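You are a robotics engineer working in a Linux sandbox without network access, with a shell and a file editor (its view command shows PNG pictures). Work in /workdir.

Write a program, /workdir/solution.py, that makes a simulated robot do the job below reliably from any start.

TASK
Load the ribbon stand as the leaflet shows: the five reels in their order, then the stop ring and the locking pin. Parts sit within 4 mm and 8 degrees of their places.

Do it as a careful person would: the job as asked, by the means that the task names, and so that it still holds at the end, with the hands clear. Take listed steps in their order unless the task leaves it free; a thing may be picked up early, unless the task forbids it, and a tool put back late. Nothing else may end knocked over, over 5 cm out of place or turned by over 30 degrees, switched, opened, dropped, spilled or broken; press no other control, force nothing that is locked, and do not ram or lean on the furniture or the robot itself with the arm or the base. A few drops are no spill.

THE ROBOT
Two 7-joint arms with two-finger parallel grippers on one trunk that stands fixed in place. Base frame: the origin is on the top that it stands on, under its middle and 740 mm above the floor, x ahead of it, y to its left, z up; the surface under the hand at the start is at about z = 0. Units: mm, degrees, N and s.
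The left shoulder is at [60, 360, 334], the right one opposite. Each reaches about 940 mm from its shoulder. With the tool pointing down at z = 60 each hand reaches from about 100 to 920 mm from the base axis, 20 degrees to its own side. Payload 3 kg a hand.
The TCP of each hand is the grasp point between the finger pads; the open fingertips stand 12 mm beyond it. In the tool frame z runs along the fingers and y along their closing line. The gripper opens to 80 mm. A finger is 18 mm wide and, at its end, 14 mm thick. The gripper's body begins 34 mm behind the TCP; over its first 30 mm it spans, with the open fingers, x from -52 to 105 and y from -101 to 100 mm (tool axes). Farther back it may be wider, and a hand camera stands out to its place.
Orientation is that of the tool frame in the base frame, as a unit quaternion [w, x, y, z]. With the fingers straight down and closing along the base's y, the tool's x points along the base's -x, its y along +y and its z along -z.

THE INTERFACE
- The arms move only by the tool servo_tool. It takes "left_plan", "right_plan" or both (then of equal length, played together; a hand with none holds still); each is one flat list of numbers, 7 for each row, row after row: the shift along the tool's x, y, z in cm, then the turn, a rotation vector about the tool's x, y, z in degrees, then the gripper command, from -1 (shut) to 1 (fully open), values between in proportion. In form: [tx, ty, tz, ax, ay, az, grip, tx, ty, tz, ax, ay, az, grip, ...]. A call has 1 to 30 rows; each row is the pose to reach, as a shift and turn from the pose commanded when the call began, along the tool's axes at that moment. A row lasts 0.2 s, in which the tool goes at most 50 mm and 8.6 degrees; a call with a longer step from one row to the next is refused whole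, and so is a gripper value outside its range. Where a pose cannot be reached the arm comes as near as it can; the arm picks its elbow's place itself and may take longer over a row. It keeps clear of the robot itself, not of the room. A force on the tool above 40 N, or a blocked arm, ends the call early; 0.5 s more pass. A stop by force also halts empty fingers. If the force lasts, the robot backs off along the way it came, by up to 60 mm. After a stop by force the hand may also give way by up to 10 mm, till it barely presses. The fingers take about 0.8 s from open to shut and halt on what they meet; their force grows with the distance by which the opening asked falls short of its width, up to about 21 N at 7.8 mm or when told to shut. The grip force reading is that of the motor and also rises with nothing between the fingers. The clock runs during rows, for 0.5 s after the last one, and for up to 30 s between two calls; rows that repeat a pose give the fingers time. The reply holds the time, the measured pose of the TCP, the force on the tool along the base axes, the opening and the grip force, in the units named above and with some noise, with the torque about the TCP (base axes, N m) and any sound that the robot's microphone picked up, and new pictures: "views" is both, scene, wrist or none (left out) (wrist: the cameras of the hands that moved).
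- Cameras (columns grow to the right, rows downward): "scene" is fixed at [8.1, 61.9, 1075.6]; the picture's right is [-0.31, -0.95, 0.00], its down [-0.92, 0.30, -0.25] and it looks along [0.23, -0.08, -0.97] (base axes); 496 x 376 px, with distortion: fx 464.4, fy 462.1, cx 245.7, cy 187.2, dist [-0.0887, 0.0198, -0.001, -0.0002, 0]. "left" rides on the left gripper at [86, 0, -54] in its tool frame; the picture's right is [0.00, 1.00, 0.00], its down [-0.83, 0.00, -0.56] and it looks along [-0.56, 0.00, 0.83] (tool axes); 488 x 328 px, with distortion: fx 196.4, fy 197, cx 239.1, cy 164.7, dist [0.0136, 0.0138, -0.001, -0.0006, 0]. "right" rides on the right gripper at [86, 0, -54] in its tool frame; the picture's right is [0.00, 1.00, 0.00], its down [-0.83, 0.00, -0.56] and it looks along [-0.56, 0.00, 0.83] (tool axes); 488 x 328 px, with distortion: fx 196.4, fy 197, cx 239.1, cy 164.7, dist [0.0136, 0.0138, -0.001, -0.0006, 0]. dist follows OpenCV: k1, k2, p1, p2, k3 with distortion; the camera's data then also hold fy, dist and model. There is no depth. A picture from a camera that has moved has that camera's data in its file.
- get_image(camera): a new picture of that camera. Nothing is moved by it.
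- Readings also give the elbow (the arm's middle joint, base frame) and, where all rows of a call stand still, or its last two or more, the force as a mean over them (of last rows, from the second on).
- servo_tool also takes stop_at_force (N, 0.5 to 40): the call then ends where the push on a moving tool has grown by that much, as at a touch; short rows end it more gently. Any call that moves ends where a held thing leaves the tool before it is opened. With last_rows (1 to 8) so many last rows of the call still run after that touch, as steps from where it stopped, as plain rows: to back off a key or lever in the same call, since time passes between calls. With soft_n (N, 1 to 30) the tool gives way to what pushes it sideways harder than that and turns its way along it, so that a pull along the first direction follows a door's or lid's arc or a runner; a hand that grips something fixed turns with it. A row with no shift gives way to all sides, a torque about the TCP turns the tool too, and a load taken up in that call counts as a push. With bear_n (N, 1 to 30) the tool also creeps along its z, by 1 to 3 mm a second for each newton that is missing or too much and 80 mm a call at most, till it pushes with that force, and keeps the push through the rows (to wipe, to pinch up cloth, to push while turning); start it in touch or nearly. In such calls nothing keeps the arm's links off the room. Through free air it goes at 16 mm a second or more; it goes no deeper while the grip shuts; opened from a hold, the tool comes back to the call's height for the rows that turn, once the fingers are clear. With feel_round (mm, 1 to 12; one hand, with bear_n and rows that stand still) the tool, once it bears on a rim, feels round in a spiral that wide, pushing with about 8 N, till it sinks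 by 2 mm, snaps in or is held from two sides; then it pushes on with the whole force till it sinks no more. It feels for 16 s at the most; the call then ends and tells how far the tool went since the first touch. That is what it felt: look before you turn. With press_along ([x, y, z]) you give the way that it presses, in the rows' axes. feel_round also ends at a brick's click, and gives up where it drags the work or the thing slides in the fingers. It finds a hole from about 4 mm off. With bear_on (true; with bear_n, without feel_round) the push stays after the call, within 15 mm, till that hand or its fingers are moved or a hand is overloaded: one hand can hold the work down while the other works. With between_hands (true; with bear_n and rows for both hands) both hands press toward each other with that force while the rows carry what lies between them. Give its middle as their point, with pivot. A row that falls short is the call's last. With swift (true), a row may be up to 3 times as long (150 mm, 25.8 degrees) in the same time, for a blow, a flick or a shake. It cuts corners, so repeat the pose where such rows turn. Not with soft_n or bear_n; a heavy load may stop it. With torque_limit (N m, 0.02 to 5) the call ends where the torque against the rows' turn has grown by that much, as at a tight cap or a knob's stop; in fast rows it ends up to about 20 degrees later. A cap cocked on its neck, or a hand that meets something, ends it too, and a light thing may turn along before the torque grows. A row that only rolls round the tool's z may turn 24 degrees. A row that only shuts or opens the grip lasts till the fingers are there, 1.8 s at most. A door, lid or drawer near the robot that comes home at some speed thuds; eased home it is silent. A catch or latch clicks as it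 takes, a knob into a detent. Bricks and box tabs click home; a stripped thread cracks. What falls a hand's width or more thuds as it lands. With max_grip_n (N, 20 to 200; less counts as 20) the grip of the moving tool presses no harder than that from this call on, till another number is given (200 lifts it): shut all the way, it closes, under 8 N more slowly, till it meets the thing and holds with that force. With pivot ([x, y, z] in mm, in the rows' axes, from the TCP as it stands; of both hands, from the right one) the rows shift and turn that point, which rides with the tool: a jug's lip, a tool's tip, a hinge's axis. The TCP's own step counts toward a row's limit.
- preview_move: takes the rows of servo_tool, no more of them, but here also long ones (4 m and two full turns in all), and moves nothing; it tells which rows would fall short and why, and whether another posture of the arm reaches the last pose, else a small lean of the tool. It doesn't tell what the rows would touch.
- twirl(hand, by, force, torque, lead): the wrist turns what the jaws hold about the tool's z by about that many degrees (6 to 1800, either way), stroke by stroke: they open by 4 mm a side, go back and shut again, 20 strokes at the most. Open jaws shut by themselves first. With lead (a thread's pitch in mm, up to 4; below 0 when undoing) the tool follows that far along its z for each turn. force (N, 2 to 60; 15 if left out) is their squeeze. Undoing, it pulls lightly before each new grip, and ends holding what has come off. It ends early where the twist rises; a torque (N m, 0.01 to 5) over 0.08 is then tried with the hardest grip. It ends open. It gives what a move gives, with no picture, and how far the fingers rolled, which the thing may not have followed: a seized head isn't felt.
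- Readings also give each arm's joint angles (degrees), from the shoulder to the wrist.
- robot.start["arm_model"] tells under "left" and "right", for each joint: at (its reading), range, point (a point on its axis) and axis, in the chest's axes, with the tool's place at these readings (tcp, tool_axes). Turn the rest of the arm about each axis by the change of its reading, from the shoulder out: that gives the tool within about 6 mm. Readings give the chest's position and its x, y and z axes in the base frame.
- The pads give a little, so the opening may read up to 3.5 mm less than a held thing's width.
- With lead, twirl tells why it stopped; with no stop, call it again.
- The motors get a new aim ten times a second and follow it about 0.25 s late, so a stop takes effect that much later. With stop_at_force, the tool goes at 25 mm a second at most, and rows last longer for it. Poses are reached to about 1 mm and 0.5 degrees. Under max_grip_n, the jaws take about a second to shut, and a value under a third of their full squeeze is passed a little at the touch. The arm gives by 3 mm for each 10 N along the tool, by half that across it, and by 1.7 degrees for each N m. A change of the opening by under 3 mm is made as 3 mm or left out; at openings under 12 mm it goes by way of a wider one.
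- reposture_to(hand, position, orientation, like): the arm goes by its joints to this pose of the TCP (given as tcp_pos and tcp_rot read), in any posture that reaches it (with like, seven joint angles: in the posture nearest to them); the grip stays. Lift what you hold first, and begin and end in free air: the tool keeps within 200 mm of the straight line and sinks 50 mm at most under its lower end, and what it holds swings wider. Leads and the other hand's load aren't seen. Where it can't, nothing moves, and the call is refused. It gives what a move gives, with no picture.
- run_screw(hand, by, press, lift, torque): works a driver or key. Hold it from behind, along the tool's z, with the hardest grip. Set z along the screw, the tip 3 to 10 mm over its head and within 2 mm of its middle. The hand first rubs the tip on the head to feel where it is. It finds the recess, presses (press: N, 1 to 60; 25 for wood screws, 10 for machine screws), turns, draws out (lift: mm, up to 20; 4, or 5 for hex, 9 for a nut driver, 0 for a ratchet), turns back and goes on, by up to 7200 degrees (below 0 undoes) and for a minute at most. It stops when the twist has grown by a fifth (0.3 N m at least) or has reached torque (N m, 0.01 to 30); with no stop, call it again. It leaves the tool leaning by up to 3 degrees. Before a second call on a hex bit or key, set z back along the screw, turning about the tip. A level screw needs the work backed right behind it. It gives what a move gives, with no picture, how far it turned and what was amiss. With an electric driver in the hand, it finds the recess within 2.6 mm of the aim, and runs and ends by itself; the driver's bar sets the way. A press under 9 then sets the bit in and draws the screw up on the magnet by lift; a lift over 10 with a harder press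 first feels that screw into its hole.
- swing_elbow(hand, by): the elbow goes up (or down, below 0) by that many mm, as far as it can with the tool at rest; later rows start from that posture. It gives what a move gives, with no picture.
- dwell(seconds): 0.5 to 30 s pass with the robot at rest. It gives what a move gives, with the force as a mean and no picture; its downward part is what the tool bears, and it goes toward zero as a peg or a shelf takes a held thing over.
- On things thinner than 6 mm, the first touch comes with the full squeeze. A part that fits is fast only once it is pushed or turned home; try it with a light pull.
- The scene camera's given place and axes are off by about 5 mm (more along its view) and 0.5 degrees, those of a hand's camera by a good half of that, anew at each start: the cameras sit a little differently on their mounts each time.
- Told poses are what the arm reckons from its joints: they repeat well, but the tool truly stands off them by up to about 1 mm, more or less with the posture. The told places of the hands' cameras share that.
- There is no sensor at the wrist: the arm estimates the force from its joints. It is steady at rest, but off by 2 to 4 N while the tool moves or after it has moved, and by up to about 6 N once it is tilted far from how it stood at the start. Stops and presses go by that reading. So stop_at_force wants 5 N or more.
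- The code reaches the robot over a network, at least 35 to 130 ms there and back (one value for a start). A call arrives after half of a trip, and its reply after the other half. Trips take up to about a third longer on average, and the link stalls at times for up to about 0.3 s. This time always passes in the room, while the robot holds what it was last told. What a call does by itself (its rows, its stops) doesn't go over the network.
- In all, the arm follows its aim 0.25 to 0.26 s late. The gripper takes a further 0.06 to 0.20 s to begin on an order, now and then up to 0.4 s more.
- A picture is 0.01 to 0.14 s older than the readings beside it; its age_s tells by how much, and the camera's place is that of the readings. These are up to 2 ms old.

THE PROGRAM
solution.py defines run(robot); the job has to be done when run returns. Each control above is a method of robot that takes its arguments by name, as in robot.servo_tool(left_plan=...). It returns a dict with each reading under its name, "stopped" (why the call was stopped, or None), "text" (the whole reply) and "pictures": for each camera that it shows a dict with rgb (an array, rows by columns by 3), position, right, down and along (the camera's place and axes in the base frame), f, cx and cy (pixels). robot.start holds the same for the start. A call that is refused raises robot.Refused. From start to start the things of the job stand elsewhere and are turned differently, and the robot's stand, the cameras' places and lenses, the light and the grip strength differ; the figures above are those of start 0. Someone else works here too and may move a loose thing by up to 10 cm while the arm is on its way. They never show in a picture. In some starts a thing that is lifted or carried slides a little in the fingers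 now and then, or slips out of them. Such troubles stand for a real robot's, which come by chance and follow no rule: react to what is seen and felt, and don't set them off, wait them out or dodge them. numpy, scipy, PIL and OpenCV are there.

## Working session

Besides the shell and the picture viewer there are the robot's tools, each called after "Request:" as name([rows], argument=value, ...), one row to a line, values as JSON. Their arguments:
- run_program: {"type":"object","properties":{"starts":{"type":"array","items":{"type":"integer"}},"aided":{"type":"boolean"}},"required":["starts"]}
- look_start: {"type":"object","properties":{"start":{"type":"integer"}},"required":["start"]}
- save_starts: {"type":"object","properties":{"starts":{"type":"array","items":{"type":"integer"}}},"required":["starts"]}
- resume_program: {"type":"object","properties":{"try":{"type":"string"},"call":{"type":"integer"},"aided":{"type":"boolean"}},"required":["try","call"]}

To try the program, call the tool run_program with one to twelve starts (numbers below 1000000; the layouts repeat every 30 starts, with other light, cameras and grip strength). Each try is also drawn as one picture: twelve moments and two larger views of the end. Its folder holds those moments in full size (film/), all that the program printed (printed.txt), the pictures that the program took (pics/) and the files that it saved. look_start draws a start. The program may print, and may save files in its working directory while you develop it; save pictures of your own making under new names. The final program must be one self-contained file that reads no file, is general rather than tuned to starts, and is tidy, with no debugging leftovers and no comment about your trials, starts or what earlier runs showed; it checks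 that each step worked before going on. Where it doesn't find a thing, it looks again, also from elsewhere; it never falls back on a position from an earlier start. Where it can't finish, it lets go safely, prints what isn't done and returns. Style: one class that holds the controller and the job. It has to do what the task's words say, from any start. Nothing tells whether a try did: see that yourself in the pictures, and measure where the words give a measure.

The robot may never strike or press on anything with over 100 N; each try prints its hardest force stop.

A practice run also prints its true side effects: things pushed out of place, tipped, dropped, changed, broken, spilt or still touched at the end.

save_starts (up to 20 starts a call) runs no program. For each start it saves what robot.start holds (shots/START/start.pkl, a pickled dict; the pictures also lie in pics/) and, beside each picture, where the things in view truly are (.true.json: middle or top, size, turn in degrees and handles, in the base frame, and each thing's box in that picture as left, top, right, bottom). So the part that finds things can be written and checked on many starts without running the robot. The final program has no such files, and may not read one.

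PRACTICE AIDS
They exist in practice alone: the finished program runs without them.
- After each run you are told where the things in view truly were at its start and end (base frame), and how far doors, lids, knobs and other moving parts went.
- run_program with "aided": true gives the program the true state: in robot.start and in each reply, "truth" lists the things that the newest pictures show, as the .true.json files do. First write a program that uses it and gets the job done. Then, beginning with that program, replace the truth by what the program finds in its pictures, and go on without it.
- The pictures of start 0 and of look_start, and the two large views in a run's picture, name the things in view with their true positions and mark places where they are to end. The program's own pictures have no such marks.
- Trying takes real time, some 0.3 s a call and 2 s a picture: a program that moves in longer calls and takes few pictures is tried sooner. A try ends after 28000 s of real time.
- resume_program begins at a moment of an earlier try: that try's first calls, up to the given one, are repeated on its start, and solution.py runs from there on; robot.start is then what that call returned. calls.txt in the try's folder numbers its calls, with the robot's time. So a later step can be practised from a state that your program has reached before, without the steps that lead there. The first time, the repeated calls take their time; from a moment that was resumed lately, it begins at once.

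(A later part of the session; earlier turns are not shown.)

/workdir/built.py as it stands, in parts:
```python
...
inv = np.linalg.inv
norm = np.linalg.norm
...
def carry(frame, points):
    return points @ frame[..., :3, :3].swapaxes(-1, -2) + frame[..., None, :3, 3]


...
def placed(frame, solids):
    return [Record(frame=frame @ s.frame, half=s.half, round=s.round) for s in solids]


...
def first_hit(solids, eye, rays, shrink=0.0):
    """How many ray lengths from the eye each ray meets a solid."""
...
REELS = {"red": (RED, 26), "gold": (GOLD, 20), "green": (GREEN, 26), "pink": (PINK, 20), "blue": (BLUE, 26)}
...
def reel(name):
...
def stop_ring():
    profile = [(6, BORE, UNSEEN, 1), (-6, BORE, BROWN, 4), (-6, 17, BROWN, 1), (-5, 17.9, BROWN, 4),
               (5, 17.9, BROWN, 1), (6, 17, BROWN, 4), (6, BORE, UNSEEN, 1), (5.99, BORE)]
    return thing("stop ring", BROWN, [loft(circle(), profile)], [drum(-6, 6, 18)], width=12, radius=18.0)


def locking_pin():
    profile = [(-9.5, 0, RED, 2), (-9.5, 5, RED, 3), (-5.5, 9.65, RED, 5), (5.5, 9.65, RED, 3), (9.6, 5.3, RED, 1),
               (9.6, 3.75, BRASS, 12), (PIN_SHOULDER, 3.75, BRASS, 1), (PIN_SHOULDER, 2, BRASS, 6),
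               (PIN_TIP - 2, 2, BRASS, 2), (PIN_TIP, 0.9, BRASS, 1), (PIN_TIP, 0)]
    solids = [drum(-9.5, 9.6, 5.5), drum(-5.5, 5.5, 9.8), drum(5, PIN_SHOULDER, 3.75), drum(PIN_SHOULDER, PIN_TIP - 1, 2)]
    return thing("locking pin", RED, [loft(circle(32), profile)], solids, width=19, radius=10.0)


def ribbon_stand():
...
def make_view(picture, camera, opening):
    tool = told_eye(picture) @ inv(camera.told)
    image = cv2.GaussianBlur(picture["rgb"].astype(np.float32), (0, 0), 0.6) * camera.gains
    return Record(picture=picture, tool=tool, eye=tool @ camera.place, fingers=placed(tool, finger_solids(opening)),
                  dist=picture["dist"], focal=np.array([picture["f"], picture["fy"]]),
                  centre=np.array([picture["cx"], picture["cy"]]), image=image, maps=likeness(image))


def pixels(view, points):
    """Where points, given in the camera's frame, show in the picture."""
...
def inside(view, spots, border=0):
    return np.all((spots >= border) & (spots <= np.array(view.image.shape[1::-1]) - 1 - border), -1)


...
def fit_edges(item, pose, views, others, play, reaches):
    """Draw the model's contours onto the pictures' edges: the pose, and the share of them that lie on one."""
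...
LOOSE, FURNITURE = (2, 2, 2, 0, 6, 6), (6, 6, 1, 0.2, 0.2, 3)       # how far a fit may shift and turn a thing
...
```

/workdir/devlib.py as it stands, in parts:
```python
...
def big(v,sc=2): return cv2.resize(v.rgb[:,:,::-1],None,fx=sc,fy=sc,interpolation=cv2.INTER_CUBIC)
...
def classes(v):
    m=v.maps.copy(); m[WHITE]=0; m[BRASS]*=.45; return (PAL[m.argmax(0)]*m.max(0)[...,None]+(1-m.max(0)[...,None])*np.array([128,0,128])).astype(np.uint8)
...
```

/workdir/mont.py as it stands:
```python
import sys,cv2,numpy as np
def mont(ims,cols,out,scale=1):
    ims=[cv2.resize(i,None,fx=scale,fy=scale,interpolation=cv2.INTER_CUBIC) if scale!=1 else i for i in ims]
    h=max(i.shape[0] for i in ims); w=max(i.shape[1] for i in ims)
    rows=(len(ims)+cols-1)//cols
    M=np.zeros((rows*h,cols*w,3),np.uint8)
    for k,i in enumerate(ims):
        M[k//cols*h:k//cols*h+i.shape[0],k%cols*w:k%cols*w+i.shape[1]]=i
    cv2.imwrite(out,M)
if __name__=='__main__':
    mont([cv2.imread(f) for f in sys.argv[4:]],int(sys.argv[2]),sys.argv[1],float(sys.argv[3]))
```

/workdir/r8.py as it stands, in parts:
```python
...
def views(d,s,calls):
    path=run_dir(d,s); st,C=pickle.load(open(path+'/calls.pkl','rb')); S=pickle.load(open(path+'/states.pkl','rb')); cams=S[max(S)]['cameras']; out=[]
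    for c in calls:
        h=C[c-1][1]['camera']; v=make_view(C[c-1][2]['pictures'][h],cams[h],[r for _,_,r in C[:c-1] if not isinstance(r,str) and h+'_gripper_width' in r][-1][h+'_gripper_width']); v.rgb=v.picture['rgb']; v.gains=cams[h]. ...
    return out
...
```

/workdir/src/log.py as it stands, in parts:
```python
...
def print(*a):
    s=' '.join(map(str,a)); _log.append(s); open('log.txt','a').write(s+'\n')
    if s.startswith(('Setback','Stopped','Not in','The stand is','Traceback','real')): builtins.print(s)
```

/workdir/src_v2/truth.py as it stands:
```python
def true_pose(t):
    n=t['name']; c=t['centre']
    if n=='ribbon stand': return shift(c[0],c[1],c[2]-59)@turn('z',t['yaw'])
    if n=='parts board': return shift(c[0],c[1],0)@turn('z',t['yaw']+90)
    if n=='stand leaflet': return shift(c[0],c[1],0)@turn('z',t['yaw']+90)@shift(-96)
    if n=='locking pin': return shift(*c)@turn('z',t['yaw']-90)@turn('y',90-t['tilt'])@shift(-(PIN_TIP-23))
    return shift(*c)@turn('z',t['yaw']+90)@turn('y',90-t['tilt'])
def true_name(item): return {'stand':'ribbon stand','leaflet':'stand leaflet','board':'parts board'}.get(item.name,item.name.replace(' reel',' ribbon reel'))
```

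```bash
cd /workdir; cat src/g_job.py; cat mk.py devlib.py
```

```text
    # ------------------------------------------------------------ handling

    def close_in(self, part, plan):
        """Bring the open hand by sight to its grip on a part; returns the part's frame in the tool."""
        planned, views = part.pose, []
        self.travel(plan.hand, plan.joints)
        self.set_fingers(plan.opening)
        for stage in (1, 2, 2):
            views.append(self.look())
            self.track(part, views)
            if stage == 1:
                self.mind_neighbours(part, views[0])
            pose = aimed(shift(*(part.pose - planned)[:3, 3]) @ planned, part.pose[:3, 0])
            change = pose @ inv(planned)
            opening, tool = self.make_room(part, change @ plan.grip.tool, plan.grip.span, margin=1.0)
            if tool is None:
                raise RuntimeError(f"there is no room for the fingers round the {part.name}")
            if opening < self.openings[self.hand]:
                self.set_fingers(opening)
            self.move(self.approach(tool)[stage], TOUCH + 2)
            self.way_out = self.approach(tool)[1]
        return inv(self.tool()) @ change @ plan.grip.frame

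    def drag(self, pin, plan):
        """Roll the pin along between the fingertips, from where they first touch it."""
        self.close_in(pin, plan)
        if not self.glide(shift(z=-12) @ self.tool(), TOUCH, stride=1):
            raise RuntimeError("the fingertips did not meet the pin")
        start = self.tool()
        self.glide(plan.grip.pull @ shift(z=0.5) @ start, TOUCH + 4, stride=2)
        pin.pose = shift(*(self.tool() - start)[:2, 3]) @ pin.pose
        self.way_out = shift(z=30) @ self.tool()
        self.withdraw()

    def pick(self, part, plan):
        """Take a part and lift it."""
        frame = self.close_in(part, plan)
        opening = self.openings[self.hand]
        self.set_fingers(0.0)
        if abs(self.width() - plan.grip.span + 1) > 4:
            self.set_fingers(opening)
            raise RuntimeError(f"the fingers did not close on the {part.name}")
        if abs(frame[1, 0]) < 0.3:
            frame = aimed(shift(y=-frame[1, 3]) @ frame, frame[:3, 0] * [1, 0, 1])
        self.load = Record(part=part, frame=frame, width=self.width(), setbacks=self.setbacks)
        self.way_out = LIFT @ self.way_out
        self.move(LIFT @ self.tool(), touch=15)
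        self.withdraw()

    def release(self):
        """Let go of the load where it is and draw the hand back."""
        part, width = self.load.part, self.load.width
        part.pose, self.load = self.tool() @ self.load.frame, None
        self.way_out = self.tool() @ shift(z=-part.radius - 15)
        for slack in (3, 8):        # barely open, the fingers steady it while it settles
            self.set_fingers(min(80.0, width + slack))
        self.withdraw()

    def set_down(self, spots):
        """Put the load on one of the spots, or else on any free one."""
        part, held = self.load.part, self.load.frame
        plan = self.plan_set_down(self.hand, part, held, spots)
        if plan.cost == np.inf:
            attitude = self.tool() @ held
            attitude[:3, 3] = 0
            plan = self.plan_set_down(self.hand, part, held, [(0, spot) for spot in self.free_spots(part, attitude)])
        if plan.cost == np.inf:
            raise RuntimeError(f"there is no spot for the {part.name}")
        self.travel(self.hand, plan.joints)
        self.move(shift(z=6) @ plan.tool, touch=TOUCH + 2)
        self.glide(shift(z=-12) @ plan.tool, TOUCH, stride=1.5)
        self.release()

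    def line_up(self, part, plan, gaps):
        """Bring the load by sight ever nearer to the start of its way in; returns the grip that it has."""
        self.travel(self.hand, plan.joints)
        planned, views = self.load.frame, []
        for gap in gaps:
            views.append(self.look())
            self.track(self.stand, views)
            slide = step_between(planned, self.load.frame)
            if norm(slide[:3]) > 5 or norm(slide[3:]) > 8:
                raise RuntimeError(f"the {part.name} has slid in the fingers")
            grip = plan.grip @ planned @ inv(self.load.frame)
            self.move(self.tool_for(part, grip, self.depth(part) + gap), TOUCH + 2)
            self.way_out = self.tool_for(part, grip, self.depth(part) + gaps[0])
        return grip

    def hang(self, part, plan):
        """Slip the load onto the rod's end, and let go once the rod is felt to bear it."""
        grip = self.line_up(part, plan, (15, 4))
        self.glide(self.tool_for(part, grip, plan.end), min(12 + 3 * self.setbacks, 18), stride=2.5)
        if self.shortfall(part, self.tool() @ self.load.frame) > self.depth(part) - part.width / 2 - 8:
            raise RuntimeError(f"the {part.name} did not go onto the rod")
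        if not self.glide(shift(z=-9) @ self.tool(), TOUCH, stride=1):
            raise RuntimeError(f"the rod does not bear the {part.name}")
        part.on_rod = True
        self.release()

    def insert_pin(self, plan):
        """Set the pin into its hole; a miss is made up mostly along the line of sight, where the camera sees worst."""
        pin, depth = self.pin, self.depth(self.pin)
        grip = self.line_up(pin, plan, (15, 7, 3))
        sightline = (self.tool() @ self.cameras[self.hand].place - self.seat(pin))[:2, 3]
        x, y = sightline / norm(sightline)
        for along, across in POKES:
            aside = shift(along * x - across * y, along * y + across * x)
            if along or across:
                self.move(aside @ self.tool_for(pin, grip, depth + 4))
            met = self.glide(aside @ self.tool_for(pin, grip, -4), TOUCH, stride=1)
            if met and self.shortfall(pin, self.tool() @ self.load.frame) < depth / 2:
                pin.on_rod = True
                return self.release()
            self.move(shift(z=self.tool_for(pin, grip, depth + 4)[2, 3] - self.tool()[2, 3]) @ self.tool())
        raise RuntimeError("the pin did not go into its hole")

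    def push_home(self, part):
        """See whether a part on the rod is in its place; if it is not, push it there with the fingertips."""
        plan = self.plan_push(part)
        if plan.cost == np.inf:
            raise RuntimeError(f"the {part.name} cannot be reached on the rod")
        self.travel(plan.hand, plan.joints)
        self.set_fingers(FORK)
        views = [self.look()]
        self.track(self.stand, views)
        self.track(part, views)
        short = self.shortfall(part, part.pose)
        if short < 2.5:
            self.stand = joined(self.stand, part, inv(self.stand.pose) @ self.seat(part))
            part.home, part.on_rod, part.pose = True, False, None
            return
        if part is self.pin:
            self.set_fingers(0.0)
        self.move(self.tool_for(part, plan.grip, short + 8), TOUCH + 2)
        if not self.glide(self.tool_for(part, plan.grip, 4), TOUCH + 2):
            self.glide(self.tool_for(part, plan.grip, -3), TOUCH, stride=1)
        part.pose = self.tool() @ inv(plan.grip)
        self.way_out = self.tool_for(part, plan.grip, self.shortfall(part, part.pose) + 8)
        self.withdraw()

    def fetch(self, part):
        """Take a part so that it can go onto the stand; one that lies awkwardly is first moved to a better spot."""
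        plan = self.plan_fetch(part)
        spots = [spot for spot in self.good_spots(part) if spot[0] < plan.cost - 3] if plan.cost > 10 else []
        detour = self.plan_shift(part, spots) if spots else Record(cost=np.inf)
        drag = self.plan_drag(part) if part is self.pin and plan.cost > 12 else Record(cost=np.inf)
        if drag.cost < detour.cost:
            self.drag(part, drag)
        elif detour.cost < np.inf:
            self.pick(part, detour)
            self.set_down(spots)
        elif plan.cost < np.inf:
            self.pick(part, plan)
        else:
            self.stale = True
            raise RuntimeError(f"no grip can bring the {part.name} to the stand")

    def mount(self, part):
        """Put the load on the stand; if that can't be done as it is held, put it down to be taken anew."""
        plan = self.plan_mount(self.hand, part, self.load.frame)
        if plan.cost == np.inf or self.setbacks > self.load.setbacks + 3:
            self.set_down(self.good_spots(part))
        elif part is self.pin:
            self.insert_pin(plan)
        else:
            self.hang(part, plan)

    # ------------------------------------------------------------ the job

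    def advance(self):
        """Take the next step with the first part that is not in its place."""
        part = next(part for part in self.parts if not part.home)
        self.withdraw()
        if self.stale:
            self.survey()
        elif self.load:
            self.mount(part)
        elif part.pose is None:
            self.stale = True
            raise RuntimeError(f"the {part.name} was not found")
        elif part.on_rod:
            self.push_home(part)
        else:
            self.fetch(part)
        if part.home:
            self.setbacks = 0

    def park_both(self):
        for self.hand in HANDS:
            self.move(raised(self.tool(), 400))
        for self.hand in HANDS:
            self.travel(self.hand, PARKED)

    def work(self):
        self.park_both()
        for _ in range(120):
            if all(part.home for part in self.parts):
                return
            try:
                self.advance()
            except RuntimeError as trouble:
                self.setbacks += 1
                print(f"Setback: {trouble}.")
                if self.setbacks > 12:
                    return

    def clear_away(self):
        """Put down whatever is still held, and take the hand away."""
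        self.withdraw()
        if self.load:
            self.set_down([])
        self.travel(self.hand, PARKED)

    def run(self):
        for stage in (self.work, self.clear_away):
            try:
                stage()
            except RuntimeError as trouble:
                print(f"Stopped: {trouble}.")
        missing = [part.name for part in self.parts if not part.home]
        print("Not in place: " + ", ".join(missing) + "." if missing else "The stand is loaded.")


def run(robot):
    Loader(robot).run()
import sys,os
s=''.join(open(f'/workdir/src/{f}.py').read() for f in 'a_space b_shapes c_vision d_arm e_job f_job g_job'.split()+sys.argv[1:] if os.path.exists(f'/workdir/src/{f}.py'))
if not sys.argv[1:]: s=''.join(l for l in s.splitlines(True) if '# DEV' not in l)
compile(s,'solution','exec'); open('/workdir/solution.py','w').write(s); print(len(s.splitlines()),'lines')
import pickle,json,time,sys,glob,os
def source(files='a_space b_shapes c_vision d_arm e_job f_job g_job'.split()):
    import os
    return ''.join(open(f'/workdir/src/{f}.py').read() for f in files if os.path.exists(f'/workdir/src/{f}.py'))
exec(compile(source(),'/workdir/built.py','exec')); open('/workdir/built.py','w').write(source())
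from mont import mont
exec(open('/workdir/src/truth.py').read())
def view_of(pic,tool=np.eye(4),opening=80,mount=np.eye(4)):
    told=inv(tool)@told_eye(pic); v=make_view(pic,Record(told=told,place=told@mount,gains=np.ones(3,np.float32)),opening); v.rgb=pic['rgb']; return v
def grid_rays(v,sc=2):
    H,W=v.image.shape[:2]; uv=np.stack(np.meshgrid((np.arange(W*sc)+.5)/sc-.5,(np.arange(H*sc)+.5)/sc-.5),-1)
    K=np.array([[v.focal[0],0,v.centre[0]],[0,v.focal[1],v.centre[1]],[0,0,1]])
    p=cv2.undistortPoints(uv.reshape(-1,1,2),K,np.array(v.dist)).reshape(uv.shape)
    return np.dstack([p,np.ones(p.shape[:2])])@v.eye[:3,:3].T
def big(v,sc=2): return cv2.resize(v.rgb[:,:,::-1],None,fx=sc,fy=sc,interpolation=cv2.INTER_CUBIC)
def overlay(v,solids,sc=2,im=None,col=(255,0,255)):
    im=big(v,sc) if im is None else im; R=grid_rays(v,sc)
    for s in solids:
        m=np.isfinite(first_hit([s],v.eye[:3,3],R)).astype(np.uint8); im[(m-cv2.erode(m,np.ones((3,3))))>0]=col
    return im
def run_dir(d,s=None): return sorted(glob.glob('/workdir/runs/%s_start%s'%('*' if d is None else '%03d'%d,'*' if s is None else s)))[0]
def calls_of(d,s=None): return pickle.load(open(run_dir(d,s)+'/calls.pkl','rb'))
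def load_run(d,s=None,mounts=None):
    st,C=calls_of(d,s); last=st; V=[]
    for i,(n,k,r) in enumerate(C):
        if isinstance(r,str): continue
        if n=='get_image':
            h=k['camera']
            if h=='scene': continue
            w,x,y,z=last[h+'_tcp_rot']; T=shift(*last[h+'_tcp_pos']); T[:3,:3]=Rotation.from_quat([x,y,z,w]).as_matrix()
            v=view_of(r['pictures'][h],T,last[h+'_gripper_width'],nudge((mounts or {}).get(h,np.zeros(6)))); v.hand=h; v.call=i+1; v.width=last[h+'_gripper_width']; v.pic=r['pictures'][h]
            v.truth={t['name']:t for t in r.get('truth') or []}; v.boards=[t for t in r.get('truth') or [] if t['name']=='parts board']; V.append(v)
        elif 'time' in r: last=r
    return V
def show(v,item,pose,others=[],sc=4,half=60,im=None):
    pts,uv,n,ln=outline(item,pose,v,others); im=big(v,sc) if im is None else im
    for p in uv: cv2.circle(im,tuple(np.round(((p+.5)*sc-.5)*16).astype(int)),16,(255,0,255),-1,cv2.LINE_AA,4)
    if not half: return im
    c=np.clip(uv.mean(0) if len(uv) else v.centre,half,np.array(v.image.shape[1::-1])-half).astype(int)
    return im[(c[1]-half)*sc:(c[1]+half)*sc,(c[0]-half)*sc:(c[0]+half)*sc]

def tool_of(r,h):
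    w,x,y,z=r[h+'_tcp_rot']; T=shift(*r[h+'_tcp_pos']); T[:3,:3]=Rotation.from_quat([x,y,z,w]).as_matrix(); return T
def cal_run(d,s=None):
    """views of a run, calibrated as the program does"""
    st,C=calls_of(d,s); V=load_run(d,s); cams={}
    for h in HANDS:
        told=inv(tool_of(st,h))@told_eye(st['pictures'][h]); cam=cams[h]=Record(told=told,place=told,gains=np.ones(3,np.float32))
        f=f'/workdir/v/cam_{run_dir(d,s).split("start")[-1]}_{h}.pkl'
        if os.path.exists(f): cams[h]=pickle.load(open(f,'rb')); continue
        cam.share=calibrate(cam,[make_view(v.pic,cam,v.width) for v in V[:4] if v.hand==h],80.); pickle.dump(cam,open(f,'wb'))
    for v in V: vars(v).update(vars(make_view(v.pic,cams[v.hand],v.width)))
    return V,cams,st
PAL=np.array([(0,0,255),(0,215,255),(0,140,0),(200,120,255),(255,60,0),(0,60,130),(0,255,150),(0,130,255),(150,200,235),(40,40,40),(255,255,255),(0,0,0),(170,200,150)],np.float32)
def classes(v):
    m=v.maps.copy(); m[WHITE]=0; m[BRASS]*=.45; return (PAL[m.argmax(0)]*m.max(0)[...,None]+(1-m.max(0)[...,None])*np.array([128,0,128])).astype(np.uint8)
def world(s,upto=0):
    st,C=calls_of(None,s); L=Loader(Record(start=st)); L.reading=dict(st)
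    for h in HANDS: L.reading[h+'_joint angles']=PARKED
    P,L.bounds=pickle.load(open(f'/workdir/v/world{s}.pkl','rb'))
    for it,p in zip([L.leaflet]+L.boards+[L.stand]+L.parts,P): it.pose=p
    for p in L.parts: p.pose=shift(z=max(0,-carry(p.pose,p.centres)[:,2].min()))@p.pose
    for p in L.parts[:upto]: L.stand=joined(L.stand,p,inv(L.stand.pose)@L.seat(p)); p.pose=None; p.home=True
    return L
def plot(L,extra=[]):
    xs,ys=np.arange(760,-100,-2.),np.arange(620,-620,-2.); G=np.dstack(np.meshgrid(xs,ys,[0.],indexing='ij')); im=np.full(G.shape[:2]+(3,),255,np.uint8)
    for z,c in ((8,(150,200,235)),(40,(120,120,120)),(100,(60,60,60))): im[distance(L.room()[1:],G+[0,0,z])<0]=c
    for p in L.parts:
        if p.pose is not None:
            for q in carry(p.pose,p.centres[::3]): cv2.circle(im,(int((620-q[1])/2),int((760-q[0])/2)),0,PAL[p.colour].tolist())
    return im
def state(d,s,call,hand,upto,load=None):
    """offline Loader at a call of a run"""
    L=world(s,upto); st,C=calls_of(d,s); L.reading=[r for n,k,r in C[:call] if not isinstance(r,str) and 'left_tcp_pos' in r][-1]; L.hand=hand
    if load is not None:
        p=L.parts[upto]; L.load=Record(part=p,frame=load,width=L.width(),setbacks=0)
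    return L
def restored(d,s,call):
    path=run_dir(d,s); st,C=pickle.load(open(path+'/calls.pkl','rb')); S=pickle.load(open(path+'/states.pkl','rb'))
    L=Loader(Record(start=st)); vars(L).update(S[call]); L.C=C
    for v in L.overview: v.image=v.image.astype(np.float32); v.maps=likeness(v.image)
    return L
```

```bash
cd /workdir; cat r8.py; cat src/log.py src/spy.py; ls runs | tail -40; grep "Setback" runs/026_start82/log.txt | head -20
```

```text
from devlib import *
def views(d,s,calls):
    path=run_dir(d,s); st,C=pickle.load(open(path+'/calls.pkl','rb')); S=pickle.load(open(path+'/states.pkl','rb')); cams=S[max(S)]['cameras']; out=[]
    for c in calls:
        h=C[c-1][1]['camera']; v=make_view(C[c-1][2]['pictures'][h],cams[h],[r for _,_,r in C[:c-1] if not isinstance(r,str) and h+'_gripper_width' in r][-1][h+'_gripper_width']); v.rgb=v.picture['rgb']; v.gains=cams[h].gains; out.append(v)
    return out
if __name__=='__main__':
    V=views(26,82,[134])+views(26,62,[66]); print([v.gains for v in V])
    st,C=calls_of(26,85); cs=[i+1 for i,c in enumerate(C) if c[0]=='get_image' and 62<i<73]; print(cs)
    st,C=calls_of(26,62); cs2=[i+1 for i,c in enumerate(C) if c[0]=='get_image' and 70<i<82]; print(cs2)
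    rows=[np.hstack([big(v,1),classes(v)]) for v in V]
    W=views(26,85,cs); X=views(26,62,cs2)
    cv2.imwrite('v/r8.png',np.vstack([np.hstack(rows),np.hstack([big(v,1) for v in W]),np.hstack([big(v,1) for v in X])]))


np.set_printoptions(suppress=True,linewidth=200,precision=1)
def logged(L,robot):
    def wrap(name,after=None,before=None):
        f=getattr(L,name)
        def g(*a,**k):
            if before: before(*a,**k)
            r=f(*a,**k)
            if after: after(r,*a,**k)
            return r
        setattr(L,name,g)
    def located(P,item,views,play,seeds=None):
        kind={id(LOOSE):'loose',id(FURNITURE):'furn',id(HELD):'held',id(SLIDING):'rod',id(LEANING):'rod'}[id(play)]+('*' if seeds is None else '')
        if kind.endswith('*') and P is not None and not robot.truth: return
        sh,ra,ar,fits=getattr(L,'last',(0,0,0,0)); msg='   [%d] %s %s n%d share %.2f ratio %.2f area %d %s'%(len(robot.calls),kind,item.name,len(views),sh,ra,ar,[float(f) for f in fits] if fits else '')
        if P is None: msg+=' REJECTED'
        elif seeds is not None and kind!='rod': msg+=' d%s'%step_between(seeds[0],P)
        elif kind=='rod': msg+=' seat%s'%step_between(L.seat(item),P)
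        t=robot.truth.get(true_name(item))
        if P is not None and t and item.name not in('board','leaflet'):
            c=(P@shift(PIN_TIP-23))[:3,3] if item is L.pin else (P@shift(z=59))[:3,3] if item is L.stand else P[:3,3]
            msg+=' ERR%s'%(c-t['centre'])+(' yaw %.1f'%((heading(P)-t['yaw']+180)%360-180) if item is L.stand else ' tilt %.1f/%d'%(np.degrees(np.arccos(np.clip(-P[2,0],-1,1))),t['tilt']))
        print(msg)
    wrap('locate',located)
    def felt(r,goal,touch=None,stride=5.):
        if touch and (r or stride<5):
            print('   [%d] glide %s left %s force %s'%(len(robot.calls),'STOP' if r else 'ok',(goal-L.tool())[:3,3],np.array(L.reading[L.hand+'_ft_force'])))
    wrap('glide',felt)
    def head(name):
        def f(*a):
            msg='[%d] t%.0f %s'%(len(robot.calls),L.reading['time'],name)
            for x in a:
                if hasattr(x,'name'): msg+=' '+x.name
                elif hasattr(x,'cost'):
                    msg+=' %s cost %.1f'%(x.hand,x.cost)
                    if hasattr(x,'opening'): msg+=' key %s open %.0f tool z %s'%(np.array(x.grip.key),x.opening,x.grip.tool[:3,2]*10)
            print(msg)
        return f
    for n in 'drag survey pick hang insert_pin push_home set_down release clear_away'.split(): wrap(n,before=head(n))
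    def snap():
        import copy
        d={k:v for k,v in vars(L).items() if not callable(v) and k not in('robot','overview','viewpoints','reading')}
        d=copy.deepcopy(d); d['overview']=L.overview; d['reading']={k:v for k,v in L.reading.items() if k!='pictures'}; STATES[len(robot.calls)+BASE]=d
    wrap('advance',before=snap)
    return L
STATES={}; BASE=0
def save_states():
    for d in STATES.values():
        for v in d['overview']: v.maps=None; v.image=v.image.astype(np.float16)
    pickle.dump(STATES,open('states.pkl','wb'))
def body(robot):
    L=logged(Loader(robot),robot)
    try: L.run()
    finally: save_states(); pickle.dump([(it.name,it.pose) for it in [L.leaflet]+L.boards+[L.stand]+L.parts],open('world.pkl','wb'))
run=spied(body)
import builtins
_log=[]
def print(*a):
    s=' '.join(map(str,a)); _log.append(s); open('log.txt','a').write(s+'\n')
    if s.startswith(('Setback','Stopped','Not in','The stand is','Traceback','real')): builtins.print(s)


import pickle, time, traceback
class Spy:
    def __init__(s,robot):
        s.r=robot; s.start=robot.start; s.Refused=robot.Refused; s.calls=[]; s.truth={}; s.boards=[]; s.note(robot.start)
    def note(s,rep):
        for t in rep.get('truth') or []:
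            if t['name']=='parts board':
                s.boards=[b for b in s.boards if norm(np.subtract(b['centre'],t['centre']))>120]+[t]
            else: s.truth[t['name']]=t
    def __getattr__(s,name):
        f=getattr(s.r,name)
        def g(**kw):
            try: rep=f(**kw)
            except s.Refused as e:
                s.calls.append((name,kw,str(e))); print('REFUSED',name,e); raise
            s.calls.append((name,kw,rep)); s.note(rep)
            if rep.get("stopped") and "as much as was asked" not in rep["stopped"]: print('  [%d] stopped:'%len(s.calls),rep['stopped'][:200])
            elif 'out of reach' in rep.get('text',''): print('  [%d] text:'%len(s.calls),[l for l in rep['text'].splitlines() if 'out of reach' in l])
            return rep
        return g
    def save(s): pickle.dump((s.start,s.calls),open('calls.pkl','wb'))
def spied(body):
    def run(robot):
        spy=Spy(robot); t=time.time(); c=time.process_time()
        try: body(spy)
        except Exception: print(traceback.format_exc())
        spy.save(); print('real %.0f cpu %.0f calls %d pics %d'%(time.time()-t,time.process_time()-c,len(spy.calls),sum(c[0]=='get_image' for c in spy.calls)))
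    return run
021_start49
021_start51
021_start52
021_start57
022_start0
023_start33
023_start37
023_start38
023_start43
023_start44
023_start47
023_start50
023_start58
024_start32
024_start35
024_start56
025_start60
025_start61
025_start62
025_start63
025_start64
025_start65
025_start66
025_start67
025_start68
025_start69
025_start70
025_start71
026_start62
026_start72
026_start74
026_start75
026_start76
026_start78
026_start79
026_start81
026_start82
026_start84
026_start85
026_start87
Setback: the pink reel is not seen where it was.
Setback: the pink reel is not seen where it was.
Setback: the pink reel is not seen where it was.
Setback: the pink reel is not seen where it was.
Setback: the pink reel is not seen where it was.
Setback: the pink reel is not seen where it was.
Setback: the pink reel is not seen where it was.
Setback: the pink reel is not seen where it was.
Setback: the pink reel is not seen where it was.
Setback: the pink reel is not seen where it was.
Setback: the locking pin has moved.
```

```bash
cd /workdir; export OMP_NUM_THREADS=1 OPENBLAS_NUM_THREADS=1; grep -n "pink" runs/026_start82/log.txt | sed -n 1,30p | cut -c1-220; cat > s1.py <<'E'
from r8 import *
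V=views(26,82,[134]); v=V[0]
hsv=cv2.cvtColor(v.image,cv2.COLOR_RGB2HSV)
im=big(v,2); cv2.imwrite('v/s1.png',np.hstack([im,cv2.resize(classes(v),None,fx=2,fy=2,interpolation=0)]))
E
python3 s1.py
```

```text
9:   [14] loose* pink reel n4 share 0.74 ratio 0.36 area 1447 [0.74, 0.74, 0.75, 0.76, 527.0, 527.0, 530.0, 525.0] ERR[-1.5 -1.8  0.2] tilt 89.9/90
70:[124] t204 pick pink reel right cost 1.4 key [0 0] open 72 tool z [  0.  -0. -10.]
71:   [130] loose pink reel n1 share 0.96 ratio 0.47 area 1965 [0.96, 0.97, 0.96, 0.96, 930.0, 929.0, 944.0, 931.0] d[ 0.4 -1.8  1.5 -0.  -0.1  0.1] ERR[ 0.3 -1.2  1.7] tilt 90.0/90
72:   [132] loose pink reel n2 share 0.93 ratio 0.36 area 6854 [0.93, 0.94, 0.94, 0.94, 2455.0, 2455.0, 2472.0, 2463.0] d[ 0.6 -0.1 -1.6  0.   0.3 -0. ] ERR[ 0.3 -0.6  0.2] tilt 89.7/90
73:   [134] loose pink reel n3 share 0.94 ratio 0.17 area 21210 [0.94, 0.93, 0.93, 0.94, 3550.0, 3554.0, 3550.0, 3531.0] d[-0.  -0.1  0.2 -0.  -0.2  0. ] ERR[ 0.4 -0.6  0.4] tilt 89.8/90
74:   [134] loose pink reel n1 share 0.97 ratio 0.07 area 14266 [0.97, 0.97, 0.96, 0.96, 1050.0, 1051.0, 1098.0, 1084.0] REJECTED
75:   [134] loose* pink reel n1 share 0.18 ratio 0.13 area 7669 [0.15, 0.13, 0.18, 0.16, 242.0, -2339.0, 1024.0, 64.0] REJECTED
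76:Setback: the pink reel is not seen where it was.
82:   [148] loose* pink reel n4 share 0.72 ratio 0.34 area 1599 [0.72, 0.71, 0.7, 0.7, 536.0, 538.0, 563.0, 551.0] ERR[-1.8 -0.8  0.2] tilt 89.9/90
86:[148] t245 pick pink reel right cost 2.0 key [0 0] open 72 tool z [  0.  -0. -10.]
87:   [153] loose pink reel n1 share 0.95 ratio 0.49 area 1960 [0.95, 0.95, 0.93, 0.93, 951.0, 952.0, 987.0, 979.0] d[-0.5 -2.   1.   0.   0.  -0.1] ERR[ 0.2 -1.2  1.2] tilt 89.9/90
88:   [155] loose pink reel n2 share 0.94 ratio 0.36 area 6927 [0.94, 0.93, 0.94, 0.94, 2491.0, 2493.0, 2471.0, 2469.0] d[ 0.4 -0.2 -0.7  0.   0.1 -0. ] ERR[ 0.4 -0.8  0.5] tilt 89.7/90
89:   [157] loose pink reel n3 share 0.94 ratio 0.17 area 20866 [0.94, 0.94, 0.94, 0.94, 3547.0, 3547.0, 3553.0, 3554.0] d[ 0.2 -0.  -0.4  0.   0.1 -0. ] ERR[ 0.4 -0.5  0.1] tilt 89.6/90
90:   [157] loose pink reel n1 share 0.95 ratio 0.08 area 13952 [0.95, 0.95, 0.95, 0.95, 1067.0, 1043.0, 1059.0, 1064.0] REJECTED
91:   [157] loose* pink reel n1 share 0.13 ratio 0.21 area 6199 [0.07, 0.13, 0.17, 0.13, -574.0, -655.0, 952.0, 1321.0] REJECTED
92:Setback: the pink reel is not seen where it was.
98:   [168] loose* pink reel n3 share 0.59 ratio 0.52 area 512 [0.59, 0.58, 0.58, 0.54, 266.0, 260.0, 256.0, 231.0] ERR[-0.3 -1.2 -6.3] tilt 90.0/90
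102:[168] t283 pick pink reel right cost 2.4 key [0 0] open 72 tool z [ -0.   0. -10.]
103:   [173] loose pink reel n1 share 0.91 ratio 0.53 area 1940 [0.91, 0.92, 0.87, 0.89, 1021.0, 1043.0, 1005.0, 1017.0] d[-0.6  0.3  5.9  0.  -0.3 -0.3] ERR[-0.1 -0.6 -0.4] tilt 90.3/90
104:   [175] loose pink reel n2 share 0.91 ratio 0.36 area 7019 [0.91, 0.91, 0.91, 0.92, 2514.0, 2514.0, 2543.0, 2547.0] d[ 0.2  0.1  0.3 -0.  -0.1 -0.1] ERR[ 0.1 -0.7 -0.1] tilt 90.4/90
105:   [177] loose pink reel n3 share 0.93 ratio 0.18 area 21500 [0.93, 0.93, 0.93, 0.93, 3818.0, 3810.0, 3778.0, 3814.0] d[-0.   0.4  0.1 -0.   0.2 -0. ] ERR[ 0.4 -0.7  0. ] tilt 90.2/90
106:   [177] loose pink reel n1 share 0.97 ratio 0.09 area 14422 [0.97, 0.97, 0.96, 0.96, 1302.0, 1314.0, 1316.0, 1315.0] REJECTED
107:   [177] loose* pink reel n1 share 0.90 ratio 0.09 area 14267 [0.29, 0.15, 0.9, 0.21, 335.0, -551.0, 1296.0, 1094.0] REJECTED
108:Setback: the pink reel is not seen where it was.
114:   [190] loose* pink reel n4 share 0.76 ratio 0.37 area 1469 [0.76, 0.76, 0.77, 0.77, 548.0, 551.0, 514.0, 505.0] ERR[-1.5 -1.9  0.6] tilt 89.8/90
118:[190] t320 pick pink reel right cost 3.2 key [0 0] open 72 tool z [  0.  -0. -10.]
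119:   [195] loose pink reel n1 share 0.94 ratio 0.48 area 1969 [0.94, 0.94, 0.94, 0.93, 946.0, 946.0, 948.0, 947.0] d[ 0.6 -1.9  1.2  0.  -0.2 -0.2] ERR[ 0.4 -1.   1.8] tilt 90.0/90
120:   [197] loose pink reel n2 share 0.94 ratio 0.37 area 6881 [0.94, 0.94, 0.94, 0.94, 2512.0, 2539.0, 2542.0, 2542.0] d[ 0.6  0.1 -1.8  0.   0.4 -0. ] ERR[ 0.2 -0.5 -0. ] tilt 89.6/90
121:   [199] loose pink reel n3 share 0.94 ratio 0.17 area 21016 [0.94, 0.94, 0.94, 0.94, 3526.0, 3525.0, 3548.0, 3560.0] d[-0.  -0.3  0.2  0.  -0.2 -0. ] ERR[ 0.5 -0.5  0.2] tilt 89.8/90
122:   [199] loose pink reel n1 share 0.96 ratio 0.07 area 14096 [0.96, 0.96, 0.96, 0.96, 1048.0, 1045.0, 1083.0, 1068.0] REJECTED
```

View /workdir/v/s1.png

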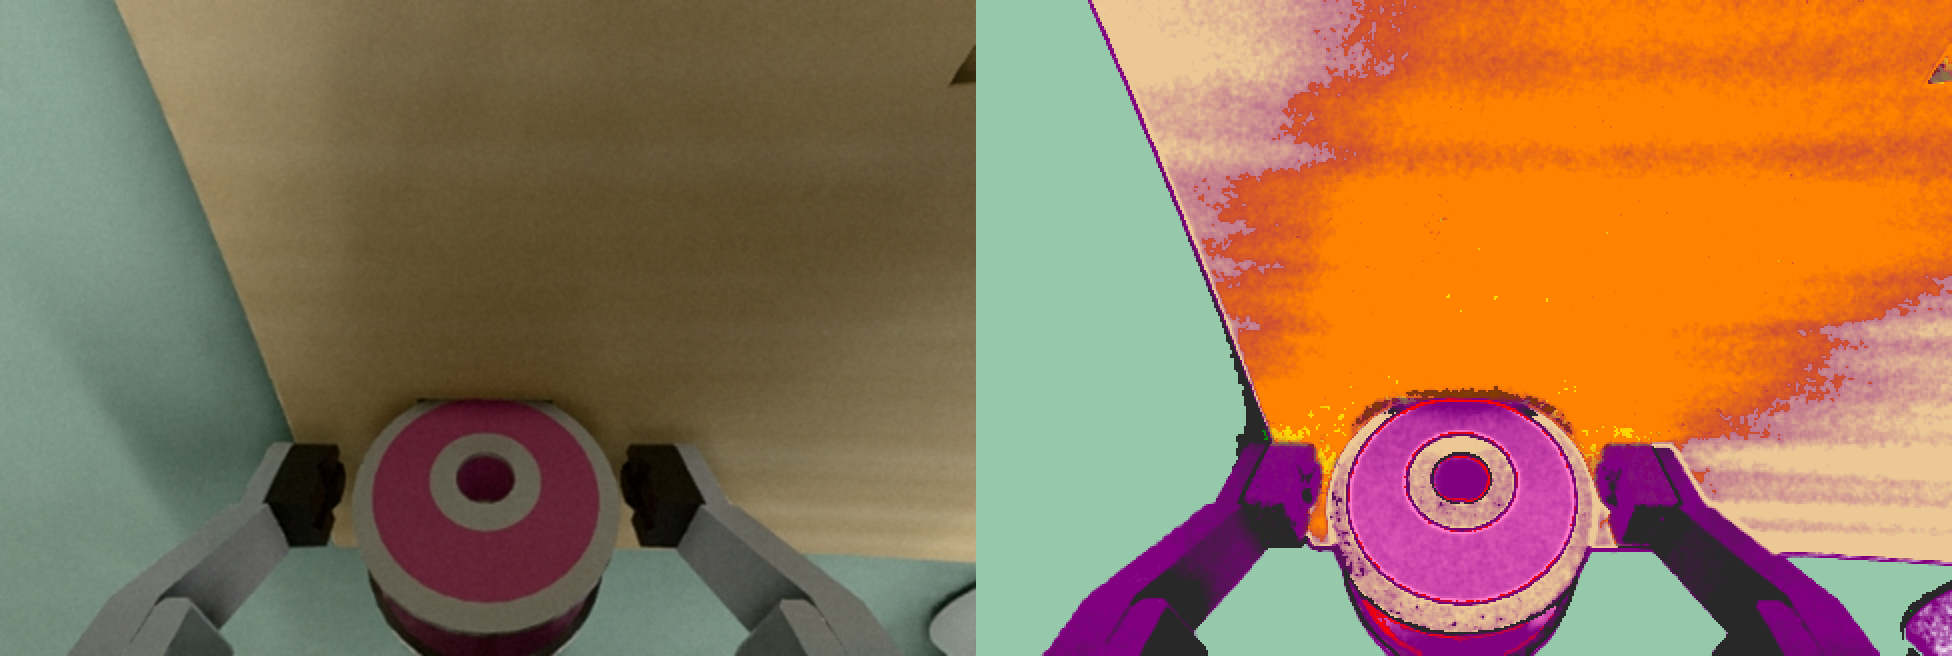

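```bash
cd /workdir; cat src/truth.py; cat q6.py; python3 - <<'E'
import pickle
st,C=pickle.load(open('runs/026_start82/calls.pkl','rb'))
for t in C[133][2]['truth']: print(t)
E
```

```text
def true_pose(t):
    n=t['name']; c=t['centre']
    if n=='ribbon stand': return shift(c[0],c[1],c[2]-59)@turn('z',t['yaw'])
    if n=='parts board': return shift(c[0],c[1],0)@turn('z',t['yaw']+90)
    if n=='stand leaflet': return shift(c[0],c[1],0)@turn('z',t['yaw']+90)@shift(-96)
    if n=='locking pin': return shift(*c)@turn('z',t['yaw']-90)@turn('y',90-t['tilt'])@shift(-(PIN_TIP-23))
    return shift(*c)@turn('z',t['yaw']+90)@turn('y',90-t['tilt'])
def true_name(item): return {'stand':'ribbon stand','leaflet':'stand leaflet','board':'parts board'}.get(item.name,item.name.replace(' reel',' ribbon reel'))

from devlib import *
np.set_printoptions(suppress=True,linewidth=190,precision=1)
d,s,a,b=map(int,sys.argv[1:5]); st,C=calls_of(d,s); name=sys.argv[5] if len(sys.argv)>5 else 'locking pin'
for i,(n,k,r) in enumerate(C[a-1:b],a):
    if isinstance(r,str): print(i,n,r); continue
    t=[x for x in r.get('truth') or [] if x['name']==name]; t=' %s yaw %s tilt %s'%(t[0]['centre'],t[0]['yaw'],t[0]['tilt']) if t else ''
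    if n=='get_image': print(i,'image',t); continue
    h='left' if 'left_plan' in k or k.get('hand')=='left' else 'right'
    print(i,n[:5],h,np.array(r[h+'_tcp_pos']),'w',r[h+'_gripper_width'],'f',r[h+'_finger_force'],np.array(r[h+'_ft_force']),(r['stopped'] or '')[:60],t)
{'name': 'ribbon stand', 'centre': [249.0, -21.0, 59.0], 'size': [196.0, 104.0, 118.0], 'yaw': -10.0, 'tilt': 0, 'foot_top_z': [0.0, 118.0]}
{'name': 'red ribbon reel', 'centre': [188.0, -11.0, 95.0], 'size': [56.0, 56.0, 26.0], 'yaw': 80.0, 'tilt': 90, 'foot_top_z': [68.0, 123.0]}
{'name': 'gold ribbon reel', 'centre': [210.0, -15.0, 95.0], 'size': [56.0, 56.0, 20.0], 'yaw': -99.0, 'tilt': 90, 'foot_top_z': [68.0, 123.0]}
{'name': 'green ribbon reel', 'centre': [233.0, -19.0, 95.0], 'size': [56.0, 56.0, 26.0], 'yaw': 80.0, 'tilt': 90, 'foot_top_z': [68.0, 123.0]}
{'name': 'pink ribbon reel', 'centre': [357.0, 268.0, 39.0], 'size': [56.0, 56.0, 20.0], 'yaw': -174.0, 'tilt': 90, 'foot_top_z': [11.0, 67.0]}
{'name': 'blue ribbon reel', 'centre': [222.0, -329.0, 39.0], 'size': [56.0, 56.0, 26.0], 'yaw': 179.0, 'tilt': 90, 'foot_top_z': [11.0, 67.0]}
{'name': 'stop ring', 'centre': [192.0, 160.0, 30.0], 'size': [36.0, 36.0, 12.0], 'yaw': -174.0, 'tilt': 90, 'foot_top_z': [12.0, 48.0]}
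{'name': 'locking pin', 'centre': [284.0, 30.0, 16.0], 'size': [20.0, 20.0, 46.0], 'yaw': -27.0, 'tilt': 113, 'foot_top_z': [-4.0, 37.0]}
{'name': 'parts board', 'centre': [277.0, 219.0, 8.0], 'size': [210.0, 280.0, 16.0], 'yaw': -84.0, 'tilt': 0, 'foot_top_z': [0.0, 16.0]}
{'name': 'stand leaflet', 'centre': [565.0, -30.0, 133.0], 'size': [420.0, 193.0, 265.0], 'yaw': -90.0, 'tilt': 0, 'foot_top_z': [0.0, 265.0]}
```

```bash
cd /workdir; export OMP_NUM_THREADS=1 OPENBLAS_NUM_THREADS=1; cat > s2.py <<'E'
# collect colours of model faces at true poses over the recorded runs
from devlib import *
out=[]
parts=[reel(n) for n in REELS]+[stop_ring(),locking_pin()]
for path in sorted(glob.glob('runs/02[0-6]_*'))[int(sys.argv[1])::2]:
    if not os.path.exists(path+'/states.pkl'): continue
    st,C=pickle.load(open(path+'/calls.pkl','rb')); S=pickle.load(open(path+'/states.pkl','rb'))
    if not S: continue
    cams=S[max(S)]['cameras']; last=st
    for i,(n,k,r) in enumerate(C):
        if isinstance(r,str): continue
        if n!='get_image': last=r; continue
        h=k['camera']; v=make_view(r['pictures'][h],cams[h],last[h+'_gripper_width'])
        T={t['name']:t for t in r.get('truth') or []}
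        hsv=cv2.cvtColor(v.image,cv2.COLOR_RGB2HSV)
        poses={p.name:true_pose(T[true_name(p)]) for p in parts if true_name(p) in T}
        for p in parts:
            if p.name not in poses: continue
            others=[s for q in parts if q is not p and q.name in poses for s in placed(poses[q.name],q.solids)]
            if 'ribbon stand' in T: others+=placed(true_pose(T['ribbon stand']),ribbon_stand().solids) if 0 else placed(true_pose(T['ribbon stand']),STAND.solids) if 'STAND' in globals() else []
            STAND=globals().get('STAND') or ribbon_stand()
            P,share=fit_edges(p,poses[p.name],[v],others,LOOSE,(3,2,1.5,1.2))
            if share<0.6: continue
            sp=p.spots; pts=carry(P,p.centres[sp]); nm=p.areas[sp]@P[:3,:3].T; nm/=norm(nm,axis=1,keepdims=True); rays=pts-v.eye[:3,3]
            facing=-(nm*rays).sum(1)/norm(rays,axis=1); cam=carry(inv(v.eye),pts); uv=pixels(v,cam)
            ok=(facing>0.15)&inside(v,uv,2)&(first_hit(v.fingers+others,v.eye[:3,3],rays)>0.98)
            cover=facing*norm(rays,axis=1)/cam[:,2]**3*v.focal[0]**2*p.surface/300
            if cover[ok].sum()<150: continue
            c,r_=(uv[ok]+.5).astype(int).T
            out.append(dict(path=path,call=i+1,name=p.name,share=share,cover=cover[ok],colours=p.colours[sp][ok],rgb=v.image[r_,c],pose=P,tilt=T[true_name(p)]['tilt']))
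pickle.dump(out,open(f'v/s2_{sys.argv[1]}.pkl','wb')); print(len(out))
E
time (python3 s2.py 0 & python3 s2.py 1; wait)
```

```text
3299
3584
real	2m4.228s
user	3m53.254s
sys	0m2.878s
```

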